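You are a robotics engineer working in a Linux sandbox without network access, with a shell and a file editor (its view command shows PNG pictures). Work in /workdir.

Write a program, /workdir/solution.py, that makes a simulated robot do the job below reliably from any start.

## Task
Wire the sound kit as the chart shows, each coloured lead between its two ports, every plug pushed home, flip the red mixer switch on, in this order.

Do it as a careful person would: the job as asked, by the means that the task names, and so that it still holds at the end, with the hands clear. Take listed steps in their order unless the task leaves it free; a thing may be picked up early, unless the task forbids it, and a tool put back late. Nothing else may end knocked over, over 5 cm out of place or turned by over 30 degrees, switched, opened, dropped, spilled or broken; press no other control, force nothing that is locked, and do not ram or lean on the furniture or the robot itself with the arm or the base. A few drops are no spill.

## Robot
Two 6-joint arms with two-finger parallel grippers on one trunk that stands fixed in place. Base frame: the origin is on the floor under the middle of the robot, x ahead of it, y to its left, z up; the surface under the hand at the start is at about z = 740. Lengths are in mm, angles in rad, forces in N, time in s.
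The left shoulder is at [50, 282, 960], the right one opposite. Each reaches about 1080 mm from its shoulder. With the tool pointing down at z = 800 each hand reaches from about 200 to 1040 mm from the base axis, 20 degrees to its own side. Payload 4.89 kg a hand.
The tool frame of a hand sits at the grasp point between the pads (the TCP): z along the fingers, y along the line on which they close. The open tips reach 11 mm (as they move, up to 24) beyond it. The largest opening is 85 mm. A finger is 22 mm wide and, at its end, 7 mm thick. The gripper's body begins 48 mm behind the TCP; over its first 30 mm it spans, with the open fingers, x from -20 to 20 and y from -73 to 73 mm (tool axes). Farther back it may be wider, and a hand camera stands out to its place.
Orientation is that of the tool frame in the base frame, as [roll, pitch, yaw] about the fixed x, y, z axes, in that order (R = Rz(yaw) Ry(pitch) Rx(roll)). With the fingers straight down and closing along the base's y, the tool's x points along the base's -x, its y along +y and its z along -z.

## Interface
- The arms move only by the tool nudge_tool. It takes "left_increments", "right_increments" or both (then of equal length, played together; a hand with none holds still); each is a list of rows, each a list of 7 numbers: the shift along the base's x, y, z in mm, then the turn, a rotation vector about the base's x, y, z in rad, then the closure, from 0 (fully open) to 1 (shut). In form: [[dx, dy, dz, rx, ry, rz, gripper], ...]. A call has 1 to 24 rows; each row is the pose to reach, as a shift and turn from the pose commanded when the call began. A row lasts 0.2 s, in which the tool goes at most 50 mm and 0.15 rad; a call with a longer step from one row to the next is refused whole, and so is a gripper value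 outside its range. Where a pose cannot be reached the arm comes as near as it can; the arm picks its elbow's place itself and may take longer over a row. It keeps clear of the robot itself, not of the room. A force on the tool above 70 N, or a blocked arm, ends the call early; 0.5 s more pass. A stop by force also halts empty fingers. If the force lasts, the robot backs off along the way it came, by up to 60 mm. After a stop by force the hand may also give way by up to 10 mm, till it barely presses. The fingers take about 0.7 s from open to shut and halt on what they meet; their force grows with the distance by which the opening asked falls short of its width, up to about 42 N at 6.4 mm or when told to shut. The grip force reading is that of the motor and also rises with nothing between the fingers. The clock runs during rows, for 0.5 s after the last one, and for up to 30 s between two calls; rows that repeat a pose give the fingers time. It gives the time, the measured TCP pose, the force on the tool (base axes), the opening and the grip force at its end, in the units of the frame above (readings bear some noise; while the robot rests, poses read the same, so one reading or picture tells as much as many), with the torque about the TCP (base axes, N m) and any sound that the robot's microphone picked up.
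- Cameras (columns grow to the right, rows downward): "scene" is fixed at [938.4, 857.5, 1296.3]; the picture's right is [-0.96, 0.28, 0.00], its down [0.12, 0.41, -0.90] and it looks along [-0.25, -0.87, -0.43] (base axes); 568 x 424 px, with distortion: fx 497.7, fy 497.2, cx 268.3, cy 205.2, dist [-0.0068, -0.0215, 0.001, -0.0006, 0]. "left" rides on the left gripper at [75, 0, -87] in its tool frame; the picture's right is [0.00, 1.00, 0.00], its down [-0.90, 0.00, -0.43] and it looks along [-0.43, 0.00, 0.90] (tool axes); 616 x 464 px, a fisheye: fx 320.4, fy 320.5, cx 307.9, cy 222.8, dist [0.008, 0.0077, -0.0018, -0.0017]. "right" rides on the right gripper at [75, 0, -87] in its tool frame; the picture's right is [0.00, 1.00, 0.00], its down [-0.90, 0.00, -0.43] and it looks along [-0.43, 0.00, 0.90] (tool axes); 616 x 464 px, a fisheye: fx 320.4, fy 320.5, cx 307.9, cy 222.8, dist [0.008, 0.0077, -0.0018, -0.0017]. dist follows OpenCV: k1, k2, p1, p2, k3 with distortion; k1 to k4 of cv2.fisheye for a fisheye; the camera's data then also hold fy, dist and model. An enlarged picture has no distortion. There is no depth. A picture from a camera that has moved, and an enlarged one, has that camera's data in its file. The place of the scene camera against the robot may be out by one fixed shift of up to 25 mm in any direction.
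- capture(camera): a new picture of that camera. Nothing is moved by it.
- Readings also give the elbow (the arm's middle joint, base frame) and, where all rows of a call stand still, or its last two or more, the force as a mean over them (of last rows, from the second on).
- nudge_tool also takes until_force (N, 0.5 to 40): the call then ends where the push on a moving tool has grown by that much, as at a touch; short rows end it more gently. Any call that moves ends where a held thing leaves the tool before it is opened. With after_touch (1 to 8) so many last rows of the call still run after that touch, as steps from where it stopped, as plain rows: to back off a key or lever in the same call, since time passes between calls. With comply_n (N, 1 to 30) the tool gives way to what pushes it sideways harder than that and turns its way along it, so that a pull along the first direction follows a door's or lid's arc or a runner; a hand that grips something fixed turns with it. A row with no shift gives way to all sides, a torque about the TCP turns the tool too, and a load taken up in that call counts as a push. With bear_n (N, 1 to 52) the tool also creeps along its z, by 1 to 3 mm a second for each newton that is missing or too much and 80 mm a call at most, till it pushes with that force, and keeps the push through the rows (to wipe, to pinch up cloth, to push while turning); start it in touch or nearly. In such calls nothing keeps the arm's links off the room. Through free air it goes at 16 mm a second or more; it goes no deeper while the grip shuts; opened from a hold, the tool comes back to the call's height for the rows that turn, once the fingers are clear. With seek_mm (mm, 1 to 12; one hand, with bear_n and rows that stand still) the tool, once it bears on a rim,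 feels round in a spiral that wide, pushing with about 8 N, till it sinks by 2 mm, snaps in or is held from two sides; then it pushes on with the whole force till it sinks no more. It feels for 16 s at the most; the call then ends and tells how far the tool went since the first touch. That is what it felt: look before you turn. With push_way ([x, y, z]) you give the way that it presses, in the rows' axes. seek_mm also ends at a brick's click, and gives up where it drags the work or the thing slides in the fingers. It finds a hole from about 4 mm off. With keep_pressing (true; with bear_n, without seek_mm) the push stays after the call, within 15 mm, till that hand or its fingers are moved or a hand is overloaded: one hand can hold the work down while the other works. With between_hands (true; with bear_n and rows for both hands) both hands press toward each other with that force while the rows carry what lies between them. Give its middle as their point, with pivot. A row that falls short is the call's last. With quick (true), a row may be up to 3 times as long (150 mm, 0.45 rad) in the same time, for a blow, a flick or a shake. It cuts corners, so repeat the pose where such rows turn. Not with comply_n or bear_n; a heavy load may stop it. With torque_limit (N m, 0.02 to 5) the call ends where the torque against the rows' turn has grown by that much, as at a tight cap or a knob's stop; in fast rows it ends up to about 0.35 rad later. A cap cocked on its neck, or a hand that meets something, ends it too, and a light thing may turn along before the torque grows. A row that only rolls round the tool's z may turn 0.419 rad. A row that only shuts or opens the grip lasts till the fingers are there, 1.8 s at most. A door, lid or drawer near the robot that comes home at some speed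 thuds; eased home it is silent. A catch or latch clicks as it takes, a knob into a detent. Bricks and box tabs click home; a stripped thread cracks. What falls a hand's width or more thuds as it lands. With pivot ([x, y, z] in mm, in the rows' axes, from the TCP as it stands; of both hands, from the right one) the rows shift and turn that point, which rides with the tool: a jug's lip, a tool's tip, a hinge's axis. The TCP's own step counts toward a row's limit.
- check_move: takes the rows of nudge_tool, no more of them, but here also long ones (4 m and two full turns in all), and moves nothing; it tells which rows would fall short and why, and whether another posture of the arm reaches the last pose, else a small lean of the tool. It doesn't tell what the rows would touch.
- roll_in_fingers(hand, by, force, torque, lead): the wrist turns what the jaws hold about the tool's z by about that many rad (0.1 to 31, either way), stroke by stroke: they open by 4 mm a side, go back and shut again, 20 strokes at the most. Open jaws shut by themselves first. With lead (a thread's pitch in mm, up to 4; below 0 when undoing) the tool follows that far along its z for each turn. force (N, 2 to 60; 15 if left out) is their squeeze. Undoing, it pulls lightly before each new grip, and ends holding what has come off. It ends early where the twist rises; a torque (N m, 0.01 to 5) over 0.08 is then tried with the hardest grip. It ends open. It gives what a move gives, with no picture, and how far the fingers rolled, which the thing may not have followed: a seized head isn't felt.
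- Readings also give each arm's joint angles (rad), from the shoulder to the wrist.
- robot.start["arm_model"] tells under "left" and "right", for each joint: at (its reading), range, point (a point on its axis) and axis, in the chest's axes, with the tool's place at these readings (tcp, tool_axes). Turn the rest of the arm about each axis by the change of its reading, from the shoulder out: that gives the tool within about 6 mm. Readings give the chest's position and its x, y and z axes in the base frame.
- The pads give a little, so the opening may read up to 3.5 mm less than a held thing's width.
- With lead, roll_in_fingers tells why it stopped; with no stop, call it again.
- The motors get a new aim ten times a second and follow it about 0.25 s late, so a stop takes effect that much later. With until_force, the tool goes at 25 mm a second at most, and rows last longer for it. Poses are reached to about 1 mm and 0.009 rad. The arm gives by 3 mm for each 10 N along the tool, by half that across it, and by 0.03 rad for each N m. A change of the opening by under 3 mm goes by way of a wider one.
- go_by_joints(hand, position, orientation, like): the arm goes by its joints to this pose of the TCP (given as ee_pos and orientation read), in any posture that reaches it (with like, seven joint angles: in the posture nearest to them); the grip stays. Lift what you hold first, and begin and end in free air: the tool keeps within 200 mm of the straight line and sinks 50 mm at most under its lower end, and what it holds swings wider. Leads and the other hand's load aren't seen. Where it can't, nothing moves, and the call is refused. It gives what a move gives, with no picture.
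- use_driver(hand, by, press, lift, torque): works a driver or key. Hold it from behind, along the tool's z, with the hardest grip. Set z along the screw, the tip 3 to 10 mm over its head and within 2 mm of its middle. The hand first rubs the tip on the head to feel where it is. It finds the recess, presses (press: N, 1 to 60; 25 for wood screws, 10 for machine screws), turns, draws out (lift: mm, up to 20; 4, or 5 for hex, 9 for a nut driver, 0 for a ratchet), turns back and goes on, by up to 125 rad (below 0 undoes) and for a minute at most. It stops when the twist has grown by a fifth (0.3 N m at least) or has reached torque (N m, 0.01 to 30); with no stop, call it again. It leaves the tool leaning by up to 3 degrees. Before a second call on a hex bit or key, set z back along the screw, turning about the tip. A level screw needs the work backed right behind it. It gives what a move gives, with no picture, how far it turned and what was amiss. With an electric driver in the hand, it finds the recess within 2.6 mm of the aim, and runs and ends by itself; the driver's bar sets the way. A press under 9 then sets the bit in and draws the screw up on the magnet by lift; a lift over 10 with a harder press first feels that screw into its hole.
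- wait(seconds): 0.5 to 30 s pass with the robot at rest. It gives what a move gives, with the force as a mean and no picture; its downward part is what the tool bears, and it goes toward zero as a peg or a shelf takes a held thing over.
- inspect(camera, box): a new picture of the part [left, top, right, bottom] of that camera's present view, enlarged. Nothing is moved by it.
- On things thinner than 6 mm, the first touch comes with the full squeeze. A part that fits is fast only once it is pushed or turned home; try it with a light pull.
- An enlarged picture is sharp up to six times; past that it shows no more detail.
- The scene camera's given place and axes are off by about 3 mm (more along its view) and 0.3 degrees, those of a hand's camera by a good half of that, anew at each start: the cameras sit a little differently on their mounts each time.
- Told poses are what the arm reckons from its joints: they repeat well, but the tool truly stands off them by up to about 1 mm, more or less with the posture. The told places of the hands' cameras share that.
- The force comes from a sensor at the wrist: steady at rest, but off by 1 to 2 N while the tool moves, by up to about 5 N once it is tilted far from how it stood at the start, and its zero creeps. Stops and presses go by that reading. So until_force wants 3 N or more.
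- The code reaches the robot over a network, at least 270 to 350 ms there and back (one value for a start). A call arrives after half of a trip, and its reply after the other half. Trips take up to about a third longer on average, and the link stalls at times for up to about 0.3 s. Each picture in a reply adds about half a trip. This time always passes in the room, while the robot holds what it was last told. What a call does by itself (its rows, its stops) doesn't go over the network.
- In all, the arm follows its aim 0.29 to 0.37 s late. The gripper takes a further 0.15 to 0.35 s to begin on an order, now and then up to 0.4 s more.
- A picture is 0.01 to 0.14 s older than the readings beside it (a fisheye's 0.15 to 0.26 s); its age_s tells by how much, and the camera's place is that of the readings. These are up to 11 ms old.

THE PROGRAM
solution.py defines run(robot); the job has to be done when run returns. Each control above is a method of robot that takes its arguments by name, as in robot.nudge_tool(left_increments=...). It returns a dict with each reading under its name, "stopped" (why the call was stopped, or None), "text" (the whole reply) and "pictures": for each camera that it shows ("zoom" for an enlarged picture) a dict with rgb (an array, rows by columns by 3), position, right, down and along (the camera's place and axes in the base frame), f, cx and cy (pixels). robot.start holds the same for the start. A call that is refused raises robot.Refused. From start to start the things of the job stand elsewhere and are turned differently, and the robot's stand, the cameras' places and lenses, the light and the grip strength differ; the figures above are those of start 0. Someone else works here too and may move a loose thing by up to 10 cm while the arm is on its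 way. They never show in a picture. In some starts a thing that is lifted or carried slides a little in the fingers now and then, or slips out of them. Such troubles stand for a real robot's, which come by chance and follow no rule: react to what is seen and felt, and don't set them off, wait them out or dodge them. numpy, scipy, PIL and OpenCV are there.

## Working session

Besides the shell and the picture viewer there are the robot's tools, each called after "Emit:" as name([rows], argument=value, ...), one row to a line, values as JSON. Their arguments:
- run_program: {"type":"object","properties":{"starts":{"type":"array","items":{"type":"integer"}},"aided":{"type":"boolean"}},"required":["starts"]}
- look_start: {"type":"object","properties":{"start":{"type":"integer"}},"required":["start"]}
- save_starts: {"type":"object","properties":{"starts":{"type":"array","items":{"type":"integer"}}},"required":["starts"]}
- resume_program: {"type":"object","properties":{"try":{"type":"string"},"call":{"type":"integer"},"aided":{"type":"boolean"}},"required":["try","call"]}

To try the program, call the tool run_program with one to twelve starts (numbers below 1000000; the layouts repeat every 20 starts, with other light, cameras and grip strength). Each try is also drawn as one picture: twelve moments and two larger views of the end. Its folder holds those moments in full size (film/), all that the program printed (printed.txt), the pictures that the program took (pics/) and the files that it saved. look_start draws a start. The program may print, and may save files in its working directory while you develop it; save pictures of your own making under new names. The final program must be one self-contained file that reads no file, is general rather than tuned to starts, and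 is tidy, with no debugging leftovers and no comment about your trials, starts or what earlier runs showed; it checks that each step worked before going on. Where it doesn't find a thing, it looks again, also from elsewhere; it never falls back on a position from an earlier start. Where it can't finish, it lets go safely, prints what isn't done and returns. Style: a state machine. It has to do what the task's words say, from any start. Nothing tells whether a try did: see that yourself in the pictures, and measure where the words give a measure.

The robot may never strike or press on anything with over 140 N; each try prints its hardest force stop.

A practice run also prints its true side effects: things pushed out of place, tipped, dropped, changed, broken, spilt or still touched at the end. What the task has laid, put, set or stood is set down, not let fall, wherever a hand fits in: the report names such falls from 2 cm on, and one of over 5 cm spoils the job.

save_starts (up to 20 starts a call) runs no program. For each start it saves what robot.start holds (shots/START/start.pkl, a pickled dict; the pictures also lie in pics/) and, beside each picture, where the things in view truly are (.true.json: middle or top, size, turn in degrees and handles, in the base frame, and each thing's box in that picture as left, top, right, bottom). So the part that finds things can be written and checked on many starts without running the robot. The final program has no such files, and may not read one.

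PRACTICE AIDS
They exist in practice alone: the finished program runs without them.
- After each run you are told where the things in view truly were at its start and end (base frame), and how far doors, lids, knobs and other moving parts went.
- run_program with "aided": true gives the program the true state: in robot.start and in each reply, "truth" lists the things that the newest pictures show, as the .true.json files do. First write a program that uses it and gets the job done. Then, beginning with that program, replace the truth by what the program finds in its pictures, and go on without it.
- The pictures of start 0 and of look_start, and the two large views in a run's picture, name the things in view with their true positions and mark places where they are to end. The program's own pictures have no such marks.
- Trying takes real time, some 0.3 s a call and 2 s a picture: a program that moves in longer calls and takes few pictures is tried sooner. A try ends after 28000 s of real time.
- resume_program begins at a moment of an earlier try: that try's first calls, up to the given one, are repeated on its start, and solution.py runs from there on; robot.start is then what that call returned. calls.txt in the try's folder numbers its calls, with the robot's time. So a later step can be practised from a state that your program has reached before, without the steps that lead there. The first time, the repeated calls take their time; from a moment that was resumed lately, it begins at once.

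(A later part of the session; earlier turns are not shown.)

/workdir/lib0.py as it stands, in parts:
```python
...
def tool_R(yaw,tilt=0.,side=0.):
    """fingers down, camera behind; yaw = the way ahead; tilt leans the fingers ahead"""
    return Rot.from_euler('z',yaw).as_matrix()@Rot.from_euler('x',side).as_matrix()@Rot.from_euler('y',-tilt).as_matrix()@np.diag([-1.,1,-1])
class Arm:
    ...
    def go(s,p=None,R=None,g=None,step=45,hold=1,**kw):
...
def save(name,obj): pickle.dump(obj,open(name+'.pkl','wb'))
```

```bash
cd /workdir; ls -R runs/003_start0; cat runs/003_start0/calls.txt | cut -c1-300; head -c 3500 runs/003_start0/printed.txt | tail -c 1500;  sed -n 1,60p runs/003_start0/printed.txt | cut -c1-200
```

```text
runs/003_start0:
calls.txt
film
film.png
out.pkl
pics
printed.txt
solution.py

runs/003_start0/film:
00_0s.png
01_6s.png
02_6s.png
03_12s.png
04_12s.png
05_18s.png
06_18s.png
07_23s.png
08_23s.png
09_31s.png
10_31s.png
11_33s.png

runs/003_start0/pics:
000_left.json
000_left.png
000_right.json
000_right.png
000_scene.json
000_scene.png
001_zoom.json
001_zoom.png
005_zoom.json
005_zoom.png
007_zoom.json
007_zoom.png
009_zoom.json
009_zoom.png
012_zoom.json
012_zoom.png
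014_zoom.json
014_zoom.png
017_zoom.json
017_zoom.png
019_zoom.json
019_zoom.png
021_zoom.json
021_zoom.png
024_zoom.json
024_zoom.png
026_zoom.json
026_zoom.png
1 0.2 s inspect
2 3.0 s nudge_tool
3 6.4 s nudge_tool
4 6.8 s inspect
5 8.9 s nudge_tool
6 9.3 s inspect
7 11.2 s nudge_tool
8 11.7 s inspect
9 13.7 s nudge_tool
10 14.0 s inspect
11 16.0 s nudge_tool
12 16.3 s inspect
13 18.1 s nudge_tool
14 18.5 s inspect
15 20.4 s nudge_tool
16 20.8 s inspect
17 22.8 s nudge_tool
18 23.1 s inspect
19 25.0 s nudge_tool
20 25.4 s inspect
21 27.5 s nudge_tool
22 27.9 s inspect
23 30.6 s nudge_tool
24 33.0 s nudge_tool
'top_z': 756.0}, {'name': 'green plug', 'centre': [546.0, -145.0, 756.0], 'size': [14.0, 14.0, 70.0], 'yaw': -138.0, 'tilt': 90, 'foot_top_z': [749.0, 763.0]}, {'name': 'green plug', 'centre': [507.0, -179.0, 756.0], 'size': [14.0, 14.0, 70.0], 'yaw': -138.0, 'tilt': 90, 'foot_top_z': [749.0, 763.0]}, {'name': 'orange lead', 'centre': [617.0, 72.0, 752.0], 'corners': [[652.0, -5.0, 755.0], [690.0, 30.0, 755.0], [599.0, 134.0, 751.0], [565.0, 101.0, 751.0]], 'top_z': 755.0}]
2.09 times; it has an f, cx and cy of its own
dict_keys(['stopped', 'text', '2.09 times; it has an f, cx and cy of its own', 'truth', 'pictures']) dict_keys(['zoom'])
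clock: 6.4
left_ee_pos: [896.6, 211.4, 878.0]
left_orientation: [-3.136, 0.347, 2.3]
left_wrist_force: [-1.1, -0.1, 1.0]
left_torque: [0.09, -0.08, 0.03]
left_grip_width: 85.1
left_gripper_force: 0.0
left_joint angles: [0.016, 0.873, 0.0, 1.093, 2.204, 1.314, -0.794]
left_elbow: [386.1, 408.1, 1233.0]
right_ee_pos: [399.5, -449.7, 1100.3]
right_orientation: [-3.141, 0.0, 3.141]
right_wrist_force: [0.1, -0.1, -0.3]
right_torque: [0.01, 0.01, 0.01]
right_grip_width: 85.1
right_gripper_force: 0.1
right_joint angles: [-0.492, -0.435, 0.0, 2.014, 1.58, 1.571, -0.49]
right_elbow: [-94.0, -329.9, 1346.1]
left joints allow a turn about the tool's z of: [2.269, -3.84]
chest position: [-0.1, 0.1, 960.0]
chest axes: [[1.0, -0.0001, 0.0001], [0.0001, 1.0, 0.0], [-0.0001, 0.0, 1.0]]
dict_keys([])
clock: 8.9
left_ee_pos: [793.1, 118.1, 879.4]
left_orientat[{'name': 'red lead', 'centre': [701.0, 147.0, 752.0], 'corners': [[735.0, 70.0, 756.0], [774.0, 104.0, 756.0], [678.0, 207.0, 751.0], [644.0, 176.0, 751.0]], 'top_z': 756.0}, {'name': 'red plug', 'ce
2.09 times; it has an f, cx and cy of its own
dict_keys(['stopped', 'text', '2.09 times; it has an f, cx and cy of its own', 'truth', 'pictures']) dict_keys(['zoom'])
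clock: 6.4
left_ee_pos: [896.6, 211.4, 878.0]
left_orientation: [-3.136, 0.347, 2.3]
left_wrist_force: [-1.1, -0.1, 1.0]
left_torque: [0.09, -0.08, 0.03]
left_grip_width: 85.1
left_gripper_force: 0.0
left_joint angles: [0.016, 0.873, 0.0, 1.093, 2.204, 1.314, -0.794]
left_elbow: [386.1, 408.1, 1233.0]
right_ee_pos: [399.5, -449.7, 1100.3]
right_orientation: [-3.141, 0.0, 3.141]
right_wrist_force: [0.1, -0.1, -0.3]
right_torque: [0.01, 0.01, 0.01]
right_grip_width: 85.1
right_gripper_force: 0.1
right_joint angles: [-0.492, -0.435, 0.0, 2.014, 1.58, 1.571, -0.49]
right_elbow: [-94.0, -329.9, 1346.1]
left joints allow a turn about the tool's z of: [2.269, -3.84]
chest position: [-0.1, 0.1, 960.0]
chest axes: [[1.0, -0.0001, 0.0001], [0.0001, 1.0, 0.0], [-0.0001, 0.0, 1.0]]
dict_keys([])
clock: 8.9
left_ee_pos: [793.1, 118.1, 879.4]
left_orientation: [-3.141, 0.352, 2.302]
left_wrist_force: [0.0, 0.4, 0.8]
left_torque: [0.02, 0.07, -0.02]
left_grip_width: 85.1
left_gripper_force: 0.1
left_joint angles: [0.154, 0.705, 0.0, 1.415, 2.396, 1.351, -0.654]
left_elbow: [331.0, 371.2, 1284.0]
right_ee_pos: [399.5, -449.6, 1100.2]
right_orientation: [-3.141, 0.0, 3.141]
right_wrist_force: [0.0, -0.1, -0.3]
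right_torque: [0.01, 0.0, 0.01]
right_grip_width: 85.1
right_gripper_force: 0.0
right_joint angles: [-0.49, -0.435, 0.0, 2.014, 1.58, 1.571, -0.49]
right_elbow: [-94.0, -329.9, 1346.1]
left joints allow a turn about the tool's z of: [2.269, -3.665]
chest position: [-0.1, 0.1, 960.0]
chest axes: [[1.0, 0.0, 0.0], [0.0, 1.0, -0.0001], [0.0, 0.0001, 1.0]]
dict_keys([])
clock: 11.2
left_ee_pos: [703.5, 37.8, 878.7]
left_orientation: [3.14, 0.351, 2.302]
left_wrist_force: [-0.3, -0.2, 0.9]
left_torque: [0.1, 0.02, 0.02]
left_grip_width: 85.1
left_gripper_force: 0.0
left_joint angles: [0.297, 0.613, 0.0, 1.592, 2.508, 1.393, -0.515]
left_elbow: [292.0, 342.0, 1308.1]
right_ee_pos: [399.5, -449.7, 1100.2]
right_orientation: [-3.141, 0.0, 3.141]
right_wrist_force: [0.0, 0.0, 0.0]
right_torque: [0.0, -0.01, 0.01]
right_grip_width: 85.1
right_gripper_force: 0.0
```

View /workdir/runs/003_start0/film.png

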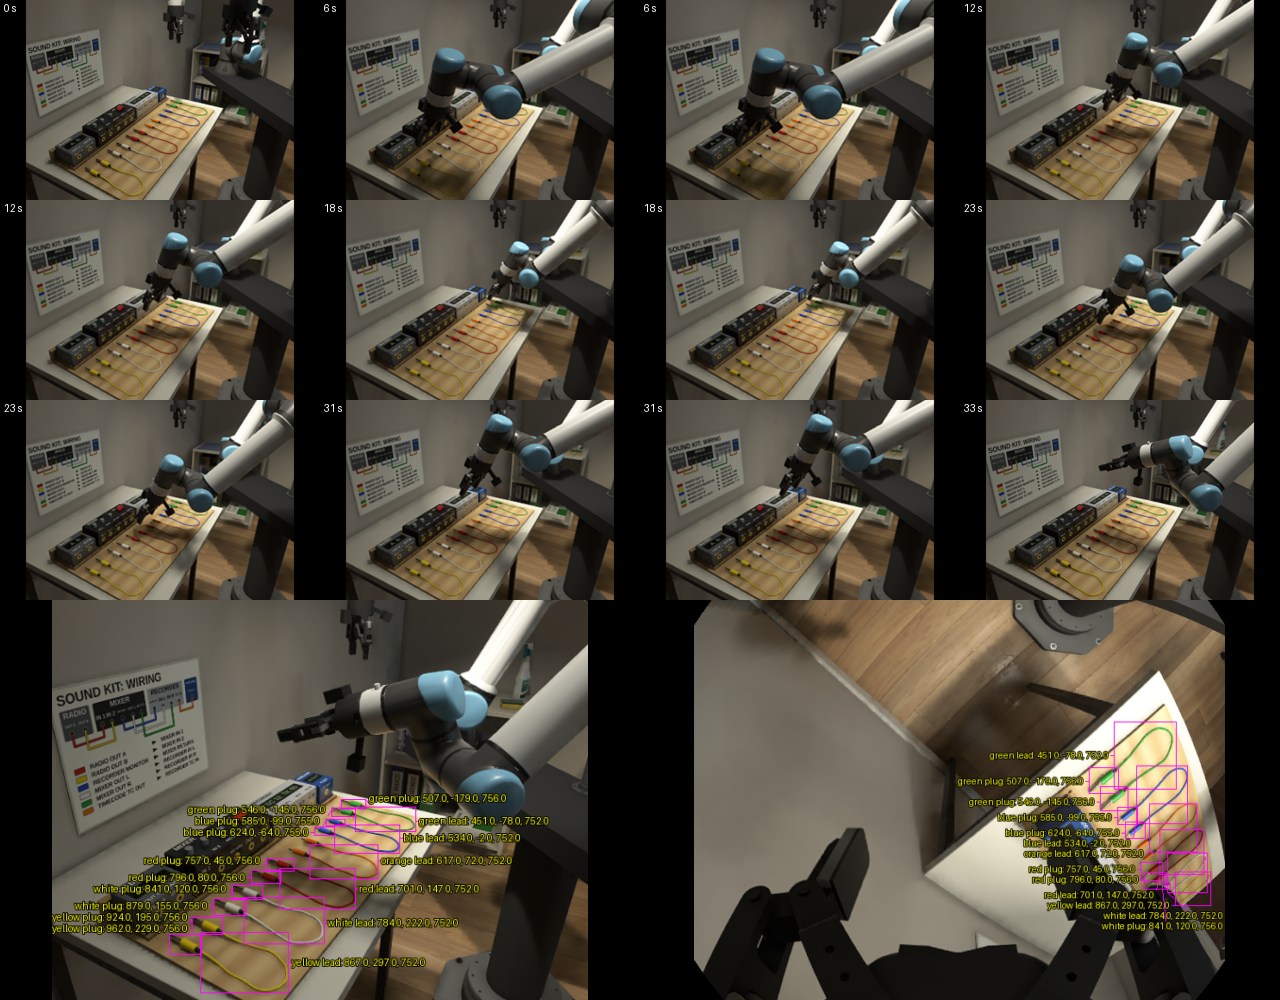

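```bash
cd /workdir; cat > mont.py <<'E'
import sys
from PIL import Image, ImageDraw
def mont(files,out,cols=3,scale=1.0):
    ims=[Image.open(f).convert('RGB') for f in files]
    ims=[im.resize((int(im.width*scale),int(im.height*scale)),Image.LANCZOS) for im in ims]
    w=max(i.width for i in ims);h=max(i.height for i in ims)
    M=Image.new('RGB',(w*cols,h*((len(ims)+cols-1)//cols)))
    for i,im in enumerate(ims):
        M.paste(im,((i%cols)*w,(i//cols)*h)); ImageDraw.Draw(M).text(((i%cols)*w+3,(i//cols)*h+3),files[i].split('/')[-1],fill=(0,255,255))
    M.save(out)
if __name__=='__main__': mont(sys.argv[4:],sys.argv[1],int(sys.argv[2]),float(sys.argv[3]))
E
python3 mont.py tmp/a.png 4 0.8 runs/003_start0/pics/*zoom.png; cat runs/003_start0/pics/001_zoom.json runs/003_start0/pics/005_zoom.json; python3 -c "
from PIL import Image; print(Image.open('runs/003_start0/pics/001_zoom.png').size,Image.open('runs/003_start0/pics/005_zoom.png').size)"
```

```text
{"position": [938.4, 857.5, 1296.3], "right": [-0.9609, 0.2768, 0.0], "down": [0.1185, 0.4115, -0.9036], "along": [-0.2501, -0.8683, -0.4283], "f": 1041.4, "cx": 638.0, "cy": 316.8, "age_s": 0.079}{"position": [830.3, 286.5, 934.8], "right": [0.7452, 0.6669, -0.0055], "down": [0.4707, -0.5201, 0.7127], "along": [0.4724, -0.5337, -0.7014], "f": 928.5, "cx": 307.6, "cy": 364.2, "age_s": 0.197}(568, 421) (616, 616)
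```

View /workdir/tmp/a.png

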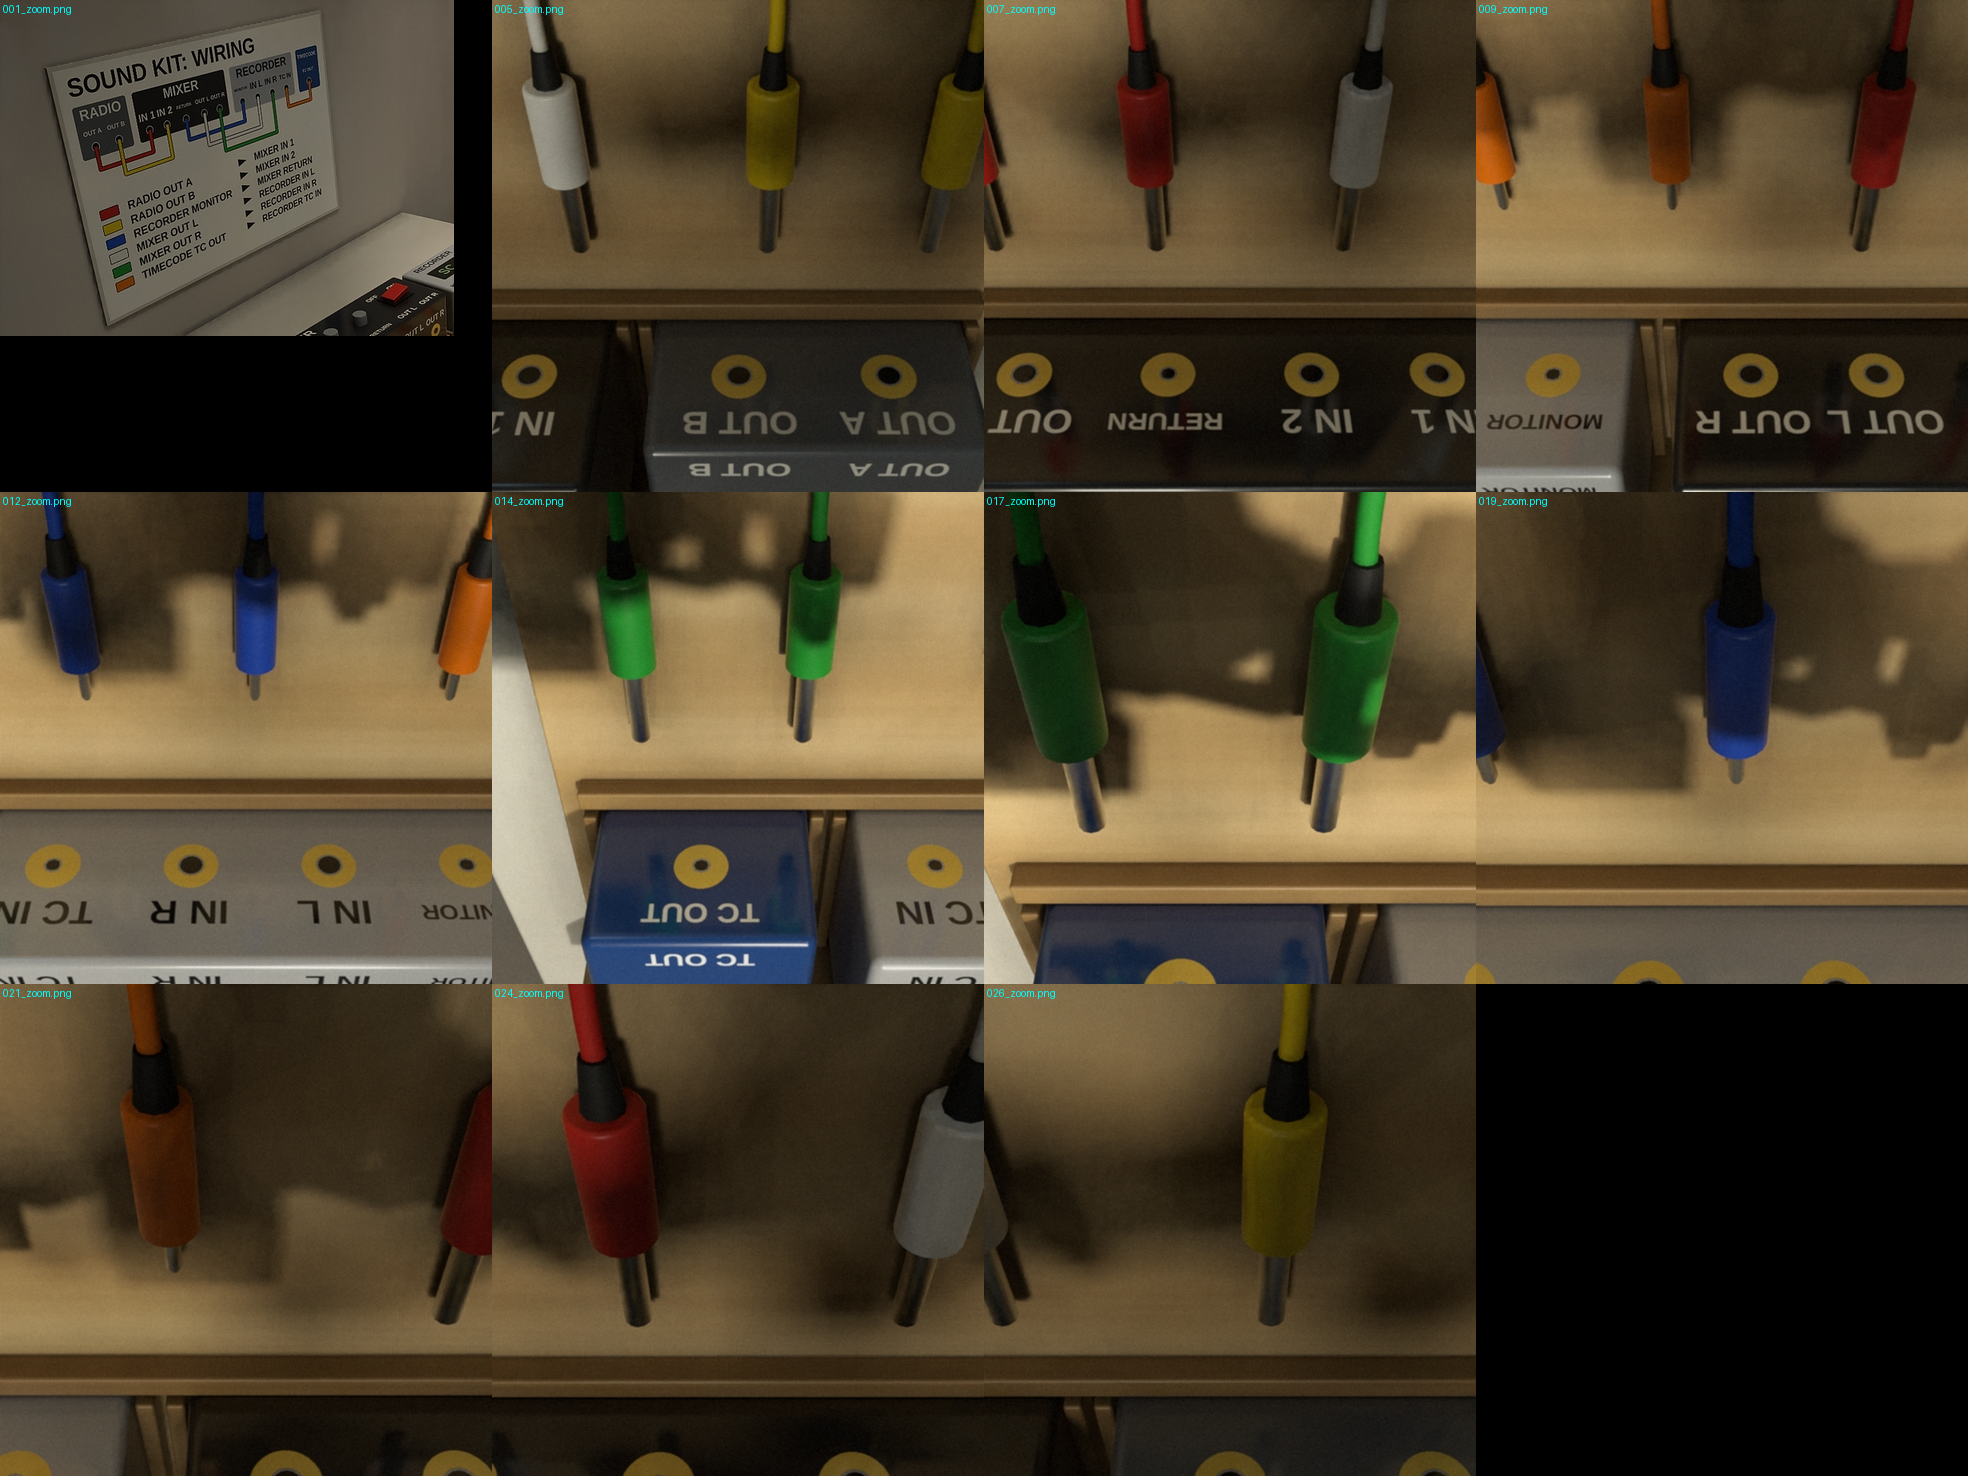

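```bash
cd /workdir; cat lib0.py > solution.py; cat >> solution.py <<'E'
def run(robot):
    L=Arm(robot,'left'); Rr=Arm(robot,'right')
    a=np.array([962.3,229.3,749.]); yaw=np.radians(41.85-90)
    n=np.array([np.cos(yaw),np.sin(yaw),0]); u=np.array([n[1],-n[0],0])
    def K(uu,nn,zz): return a+uu*u+nn*n+zz*Z
    Rr.go([400,-450,1100])
    out=[]
    def snap(box=None):
        r=robot.inspect(camera='left',box=box) if box else robot.capture(camera='left')
        out.append((L.last,list(r['pictures'].values())[0]))
    for uu in [30,130,230,330,430,530,620]:
        r=L.go(K(uu,10,80),tool_R(yaw,np.radians(30)))
        snap(); snap([158,60,458,360])
    r=L.go(K(300,80,150),tool_R(yaw,np.radians(0)));snap(); snap([208,120,408,320])
    r=L.go(K(280,130,130),tool_R(yaw,np.radians(0)));snap(); snap([208,120,408,320])
    r=L.go(K(280,50,120),tool_R(yaw,np.radians(40)));snap(); snap([208,120,408,320])
    r=L.go(K(300,-60,280),tool_R(yaw,np.radians(-10)));snap()
    r=L.go(K(300,-30,300),tool_R(yaw,np.radians(70)));snap()
    r=L.go(K(300,-30,150),tool_R(yaw,np.radians(20)),g=1,hold=5);snap(); snap([208,120,408,320])
    save('out',out)
E
```

```text
(no output)
```

Emit:
run_program(starts=[0])

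```text
start 0: the program ran to its end; ended at 46 s after 38 calls; force stops 0; side effects: none; picture: runs/004_start0/film.png
truly, at the start (base frame, mm): red lead middle [701.0, 147.0, 752.0]; red plug middle [796.0, 80.0, 756.0], turned -138.0 degrees; red plug middle [757.0, 45.0, 756.0], turned -138.0 degrees; yellow lead middle [867.0, 297.0, 752.0]; yellow plug middle [962.0, 229.0, 756.0], turned -138.0 degrees; yellow plug middle [924.0, 195.0, 756.0], turned -138.0 degrees; blue lead middle [534.0, -2.0, 752.0]; blue plug middle [624.0, -64.0, 755.0], turned -138.0 degrees; blue plug middle [585.0, -99.0, 755.0], turned -138.0 degrees; white lead middle [784.0, 222.0, 752.0]; white plug middle [879.0, 155.0, 756.0], turned -138.0 degrees; white plug middle [841.0, 120.0, 756.0], turned -138.0 degrees; green lead middle [451.0, -78.0, 752.0]; green plug middle [546.0, -145.0, 756.0], turned -138.0 degrees; green plug middle [507.0, -179.0, 756.0], turned -138.0 degrees; orange lead middle [617.0, 72.0, 752.0]
truly, at the end (base frame, mm): red lead middle [701.0, 147.0, 752.0]; red plug middle [796.0, 80.0, 756.0], turned -138.0 degrees; red plug middle [757.0, 45.0, 756.0], turned -138.0 degrees; yellow lead middle [867.0, 297.0, 752.0]; yellow plug middle [962.0, 229.0, 756.0], turned -138.0 degrees; yellow plug middle [924.0, 195.0, 756.0], turned -138.0 degrees; blue lead middle [534.0, -2.0, 752.0]; blue plug middle [624.0, -64.0, 755.0], turned -138.0 degrees; blue plug middle [585.0, -99.0, 755.0], turned -138.0 degrees; white lead middle [784.0, 222.0, 752.0]; white plug middle [879.0, 155.0, 756.0], turned -138.0 degrees; white plug middle [841.0, 120.0, 756.0], turned -138.0 degrees; green lead middle [451.0, -78.0, 752.0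]; green plug middle [546.0, -145.0, 756.0], turned -138.0 degrees; green plug middle [507.0, -179.0, 756.0], turned -138.0 degrees; orange lead middle [617.0, 72.0, 752.0]
```

```bash
cd /workdir; ls runs/004_start0/pics/*png; python3 mont.py tmp/a.png 4 0.8 $(ls runs/004_start0/pics/*.png | tail -n +4 | head -14); python3 mont.py tmp/b.png 3 1 $(ls runs/004_start0/pics/*.png | tail -n 10)
```

```text
runs/004_start0/pics/000_left.png
runs/004_start0/pics/000_right.png
runs/004_start0/pics/000_scene.png
runs/004_start0/pics/004_left.png
runs/004_start0/pics/005_zoom.png
runs/004_start0/pics/007_left.png
runs/004_start0/pics/008_zoom.png
runs/004_start0/pics/011_left.png
runs/004_start0/pics/012_zoom.png
runs/004_start0/pics/014_left.png
runs/004_start0/pics/015_zoom.png
runs/004_start0/pics/018_left.png
runs/004_start0/pics/019_zoom.png
runs/004_start0/pics/021_left.png
runs/004_start0/pics/022_zoom.png
runs/004_start0/pics/025_left.png
runs/004_start0/pics/026_zoom.png
runs/004_start0/pics/028_left.png
runs/004_start0/pics/029_zoom.png
runs/004_start0/pics/032_left.png
runs/004_start0/pics/033_zoom.png
runs/004_start0/pics/035_left.png
runs/004_start0/pics/036_zoom.png
runs/004_start0/pics/039_left.png
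runs/004_start0/pics/041_left.png
runs/004_start0/pics/044_left.png
runs/004_start0/pics/045_zoom.png
```

View /workdir/tmp/a.png

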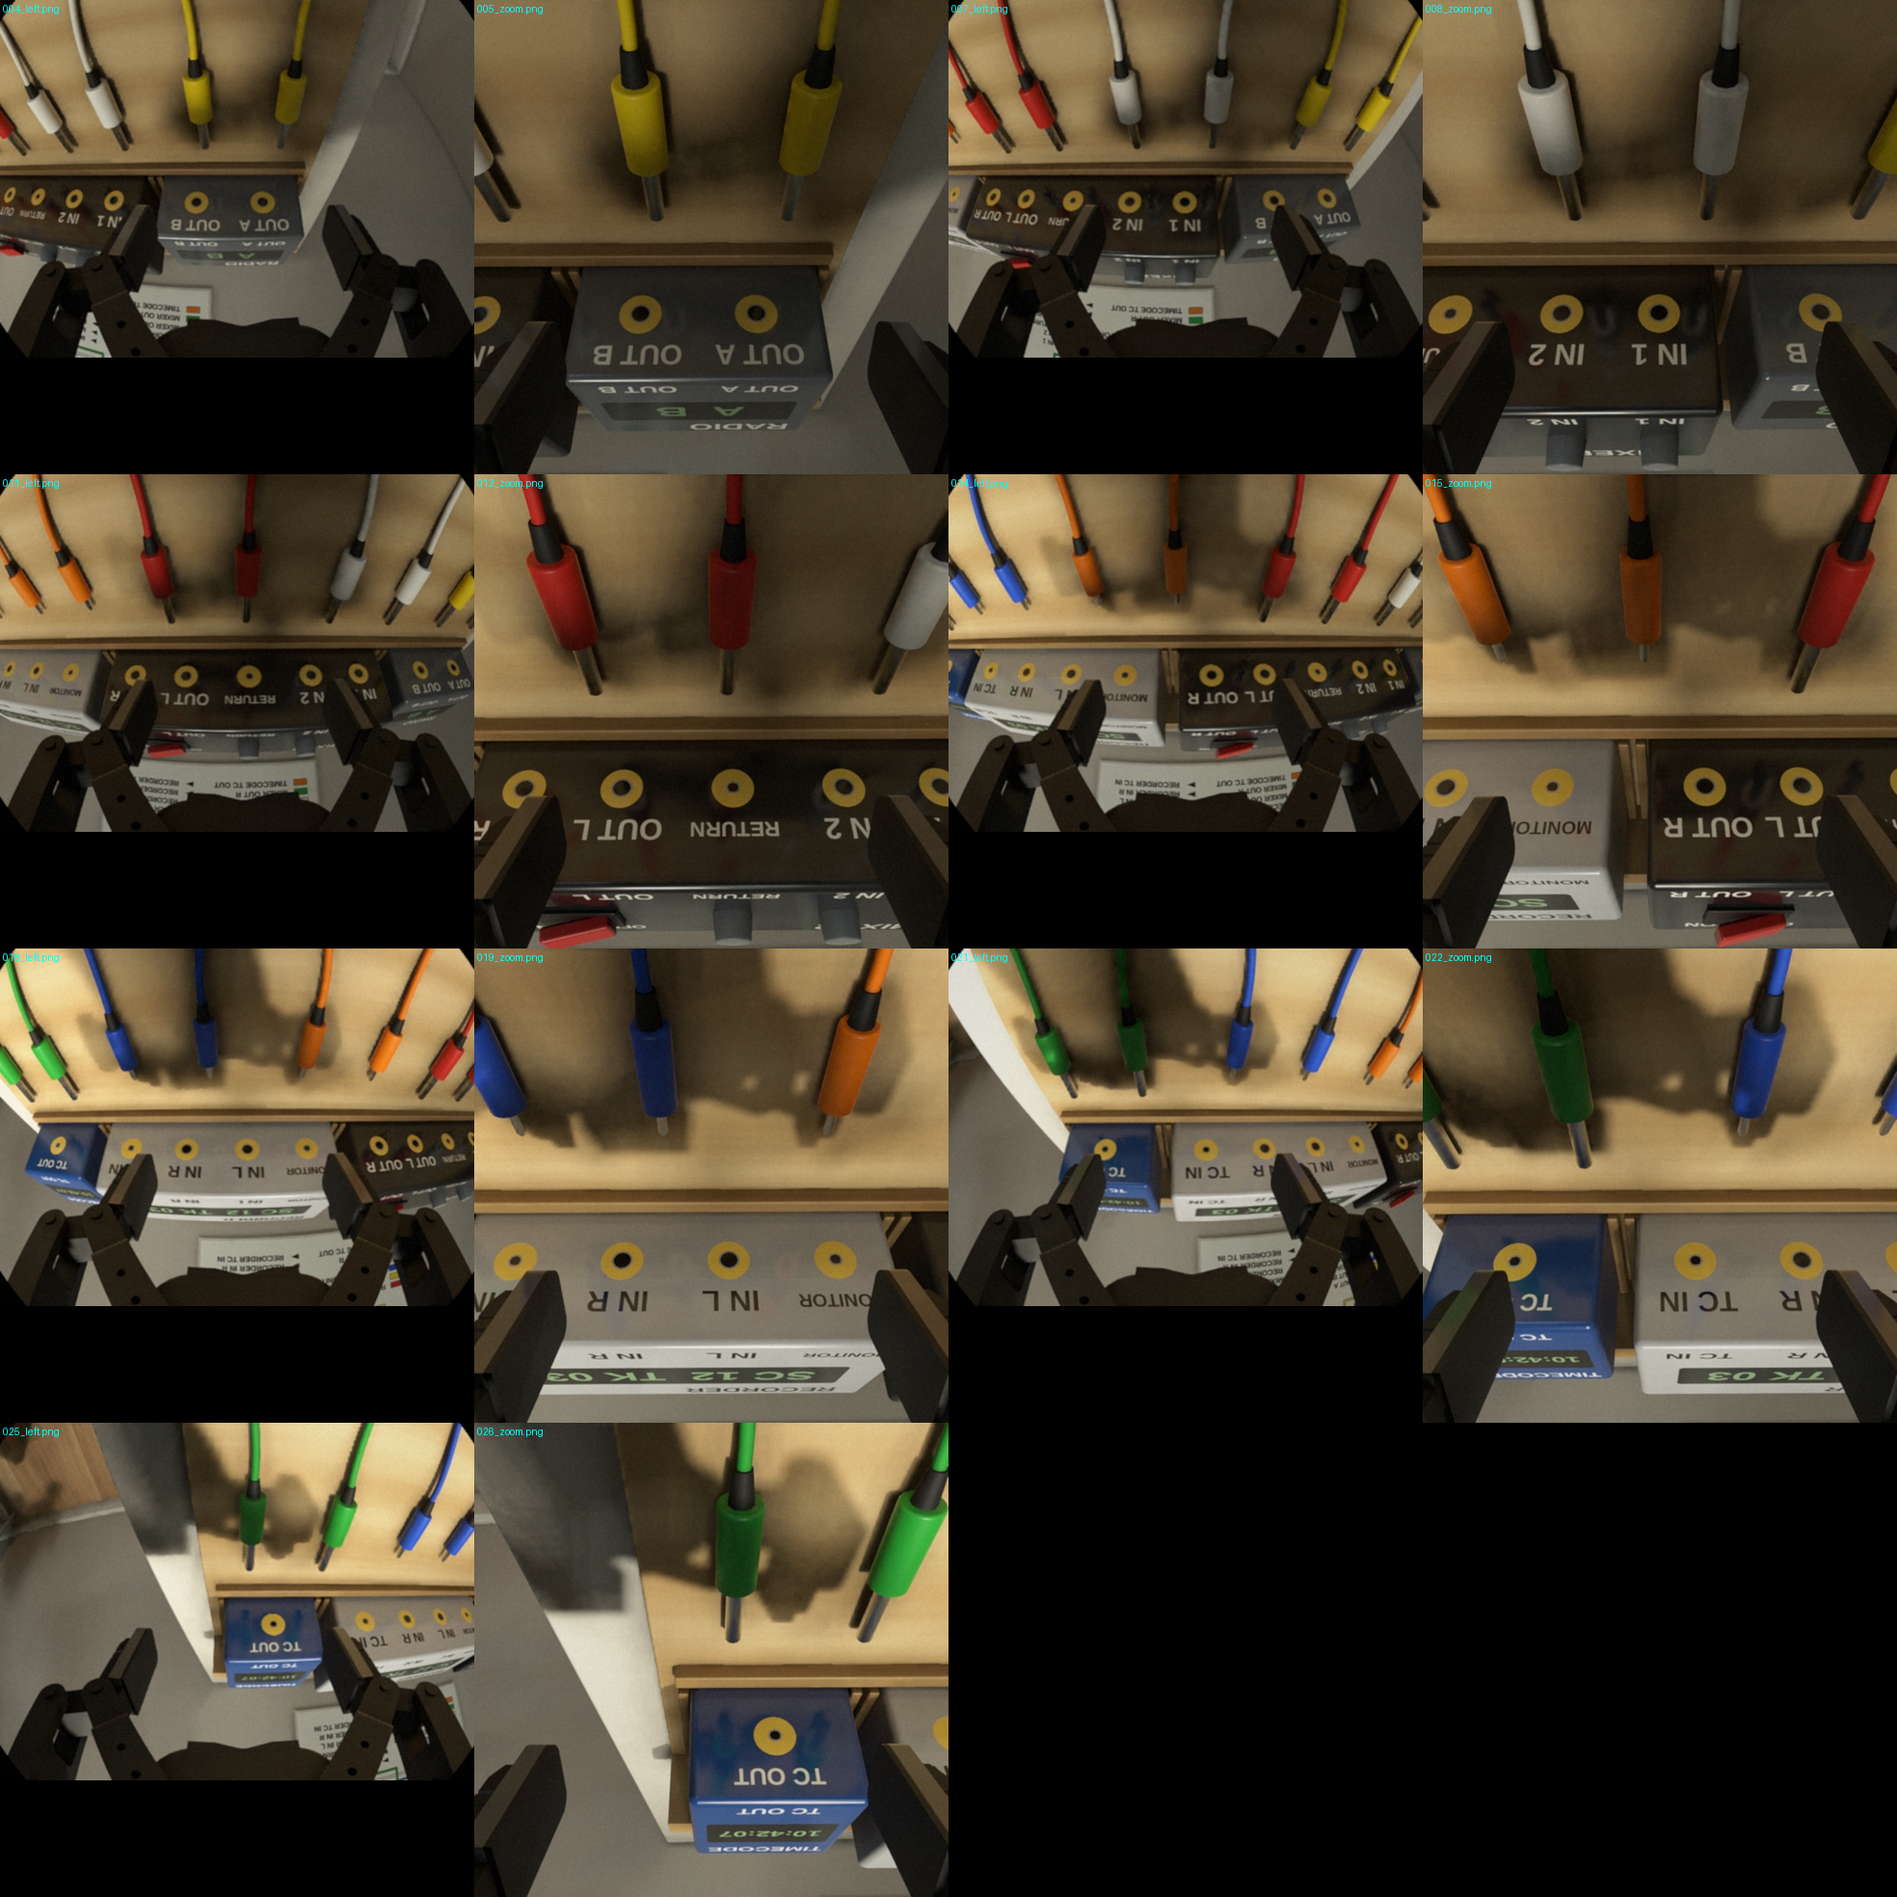

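View /workdir/tmp/b.png

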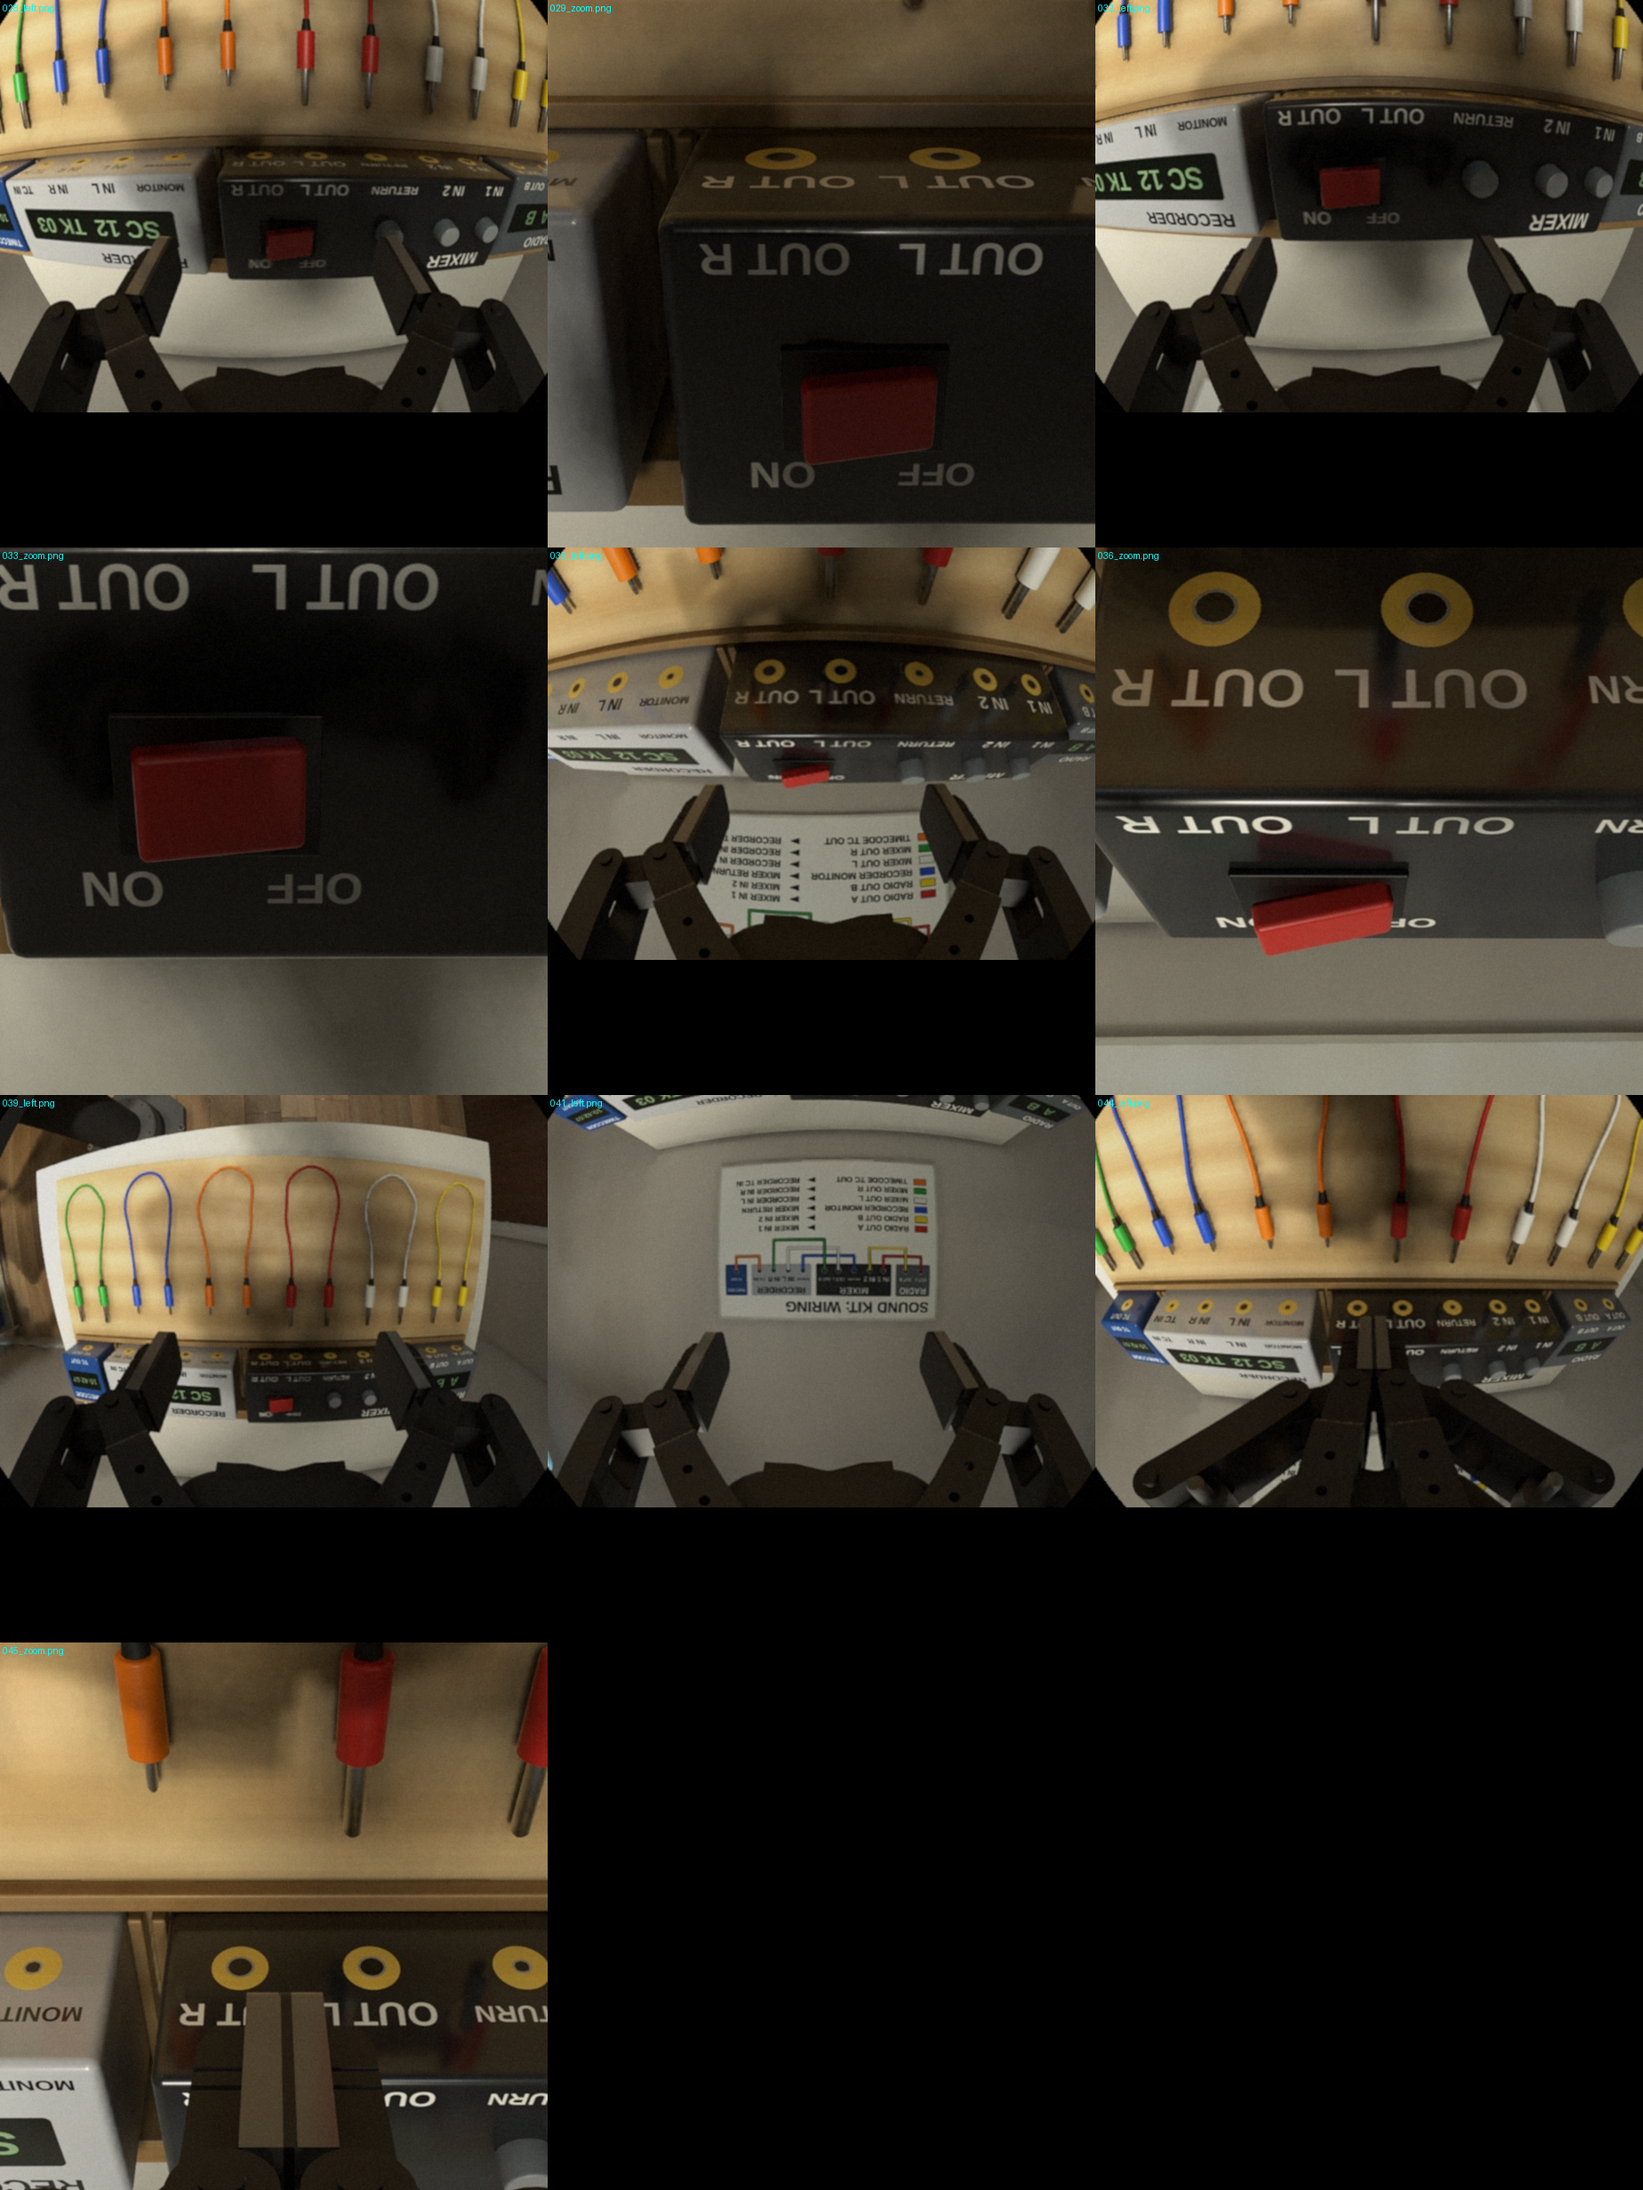

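```bash
cd /workdir; cat > cam0.py <<'E'
import numpy as np, cv2, pickle
class View:
    def __init__(s,p):
        s.rgb=np.asarray(p['rgb']); s.pos=np.array(p['position'],float)
        A=np.array([p['right'],p['down'],p['along']],float); U,_,Vt=np.linalg.svd(A); s.A=U@Vt
        s.f=np.array([p['f'],p.get('fy',p['f'])]); s.c=np.array([p['cx'],p['cy']]); s.model=p.get('model'); s.k=np.array(p.get('dist',np.zeros(5)),float)
    def project(s,P):
        q=(np.asarray(P,float)-s.pos)@s.A.T
        if s.model=='fisheye':
            r=np.hypot(q[...,0],q[...,1])+1e-9; t=np.arctan2(r,q[...,2]); t2=t*t;k=s.k
            m=q[...,:2]*(t*(1+t2*(k[0]+t2*(k[1]+t2*(k[2]+t2*k[3]))))/r)[...,None]
        else:
            m=q[...,:2]/q[...,2:]
            if s.model:
                k=s.k;x,y=m[...,0],m[...,1];r2=x*x+y*y;g=1+r2*(k[0]+r2*(k[1]+r2*k[4]))
                m=np.stack([x*g+2*k[2]*x*y+k[3]*(r2+2*x*x),y*g+k[2]*(r2+2*y*y)+2*k[3]*x*y],-1)
        return m*s.f+s.c
    def ray(s,px):
        m=(np.asarray(px,float)-s.c)/s.f
        if s.model=='fisheye':
            d=np.linalg.norm(m,axis=-1)+1e-9;t=d.copy();k=s.k
            for _ in range(8):
                t2=t*t;t=d/(1+t2*(k[0]+t2*(k[1]+t2*(k[2]+t2*k[3]))))
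            q=np.concatenate([m*(np.sin(t)/d)[...,None],np.cos(t)[...,None]],-1)
        else:
            q=np.concatenate([m,np.ones_like(m[...,:1])],-1); q/=np.linalg.norm(q,axis=-1,keepdims=True)
        return q@s.A
    def patch(s,o,a,b,ra,rb,res):
        A,B=np.meshgrid(np.arange(ra[0],ra[1]+1e-6,res),np.arange(rb[0],rb[1]+1e-6,res))
        px=s.project(o+A[...,None]*a+B[...,None]*b).astype(np.float32)
        return cv2.remap(s.rgb,px[...,0],px[...,1],cv2.INTER_LINEAR)
def tri(rays):
    M=np.zeros((3,3));b=np.zeros(3)
    for o,d in rays:
        P=np.eye(3)-np.outer(d,d);M+=P;b+=P@o
    X=np.linalg.solve(M,b)
    return X,[np.linalg.norm(np.cross(X-o,d)) for o,d in rays]
E
cat > tmp/m1.py <<'E'
import sys; sys.path.insert(0,'/workdir')
from cam0 import *
from PIL import Image
out=pickle.load(open('runs/004_start0/out.pkl','rb'))
Z=np.array([0,0,1.])
a=np.array([962.3,229.3,749.]); yaw=np.radians(41.85-90)
n=np.array([np.cos(yaw),np.sin(yaw),0]); u=np.array([n[1],-n[0],0])
F=np.array([u,n,Z])
obs=[]
for i,(r,p) in enumerate(out):
    v=View(p)
    if v.model=='fisheye' and i not in(0,2,4,6,8,10,12,18,22): continue
    im=v.rgb.astype(float); hsv=cv2.cvtColor(v.rgb,cv2.COLOR_RGB2HSV)
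    m=((hsv[...,0]>15)&(hsv[...,0]<30)&(hsv[...,1]>150)&(hsv[...,2]>60)).astype(np.uint8)
    cs,h=cv2.findContours(m,cv2.RETR_CCOMP,cv2.CHAIN_APPROX_NONE)
    for c,hh in zip(cs,h[0]):
        if hh[2]>=0 and len(c)>30:
            e=cv2.fitEllipse(c); A=np.pi*e[1][0]*e[1][1]/4
            if abs(cv2.contourArea(c)/A-1)<0.02 and cv2.contourArea(cs[hh[2]])>0.03*A:
                d=v.ray(np.array(e[0])); t=(85-(v.pos-a)@n)/(d@n); P=F@(v.pos+t*d-a)
                obs.append((P[0],v.pos,d,i,v,c))
obs.sort(key=lambda o:o[0])
groups=[[obs[0]]]
for o in obs[1:]:
    if o[0]-groups[-1][-1][0]<9: groups[-1].append(o)
    else: groups.append([o])
for g in groups:
    if len(set(o[3]//2 for o in g))<2: print('single',g[0][0]);continue
    X,res=tri([(o[1],o[2]) for o in g]); 
    o=g[0]; d=o[4].ray(o[5][:,0,:]); t=((X-o[1])@n)/(d@n); Q=o[1]+t[:,None]*d
    print(np.round(F@(X-a),2),[o[3] for o in g],np.round(res,2), 'R',np.linalg.norm(Q-X,axis=1).mean().round(2))
E
python3 tmp/m1.py
```

```text
single -2.6310333252853284
single 8.359588476753185
single 64.38444551206365
[131.54  64.4   31.7 ] [22, 4] [0.22 0.22] R 9.32
single 130.62472622495022
[172.37  66.09  30.67] [6, 22, 5, 4] [0.59 0.42 0.74 0.32] R 9.23
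single 177.6952505852586
[220.81  65.89  30.99] [6, 18, 23, 22, 5, 4] [0.48 0.28 0.13 0.39 0.74 0.34] R 9.24
single 231.35484689315118
single 243.99024675494843
[268.78  65.96  31.29] [15, 7, 6, 23, 22, 18, 5, 4] [0.58 0.4  0.37 0.04 0.56 0.57 0.51 0.37] R 9.13
single 285.37485952128804
single 296.54591510117524
[310.9   66.37  30.87] [7, 6, 23, 22, 15, 19, 18] [0.53 0.27 0.21 0.65 0.34 0.15 0.3 ] R 9.23
single 358.3684842589845
single 370.03044633662705
[376.59  65.13  31.88] [7, 6, 23, 18, 4] [0.2  0.37 0.51 0.34 0.15] R 8.59
single 421.6417060680808
single 433.64985190284267
single 450.4350468821992
single 461.1263490359709
single 473.1347206442312
single 485.380137133505
single 501.92960782289475
single 512.7054180410946
single 524.7533326216391
single 537.0041428484524
single 589.0100871654716
single 600.1037967384308
```

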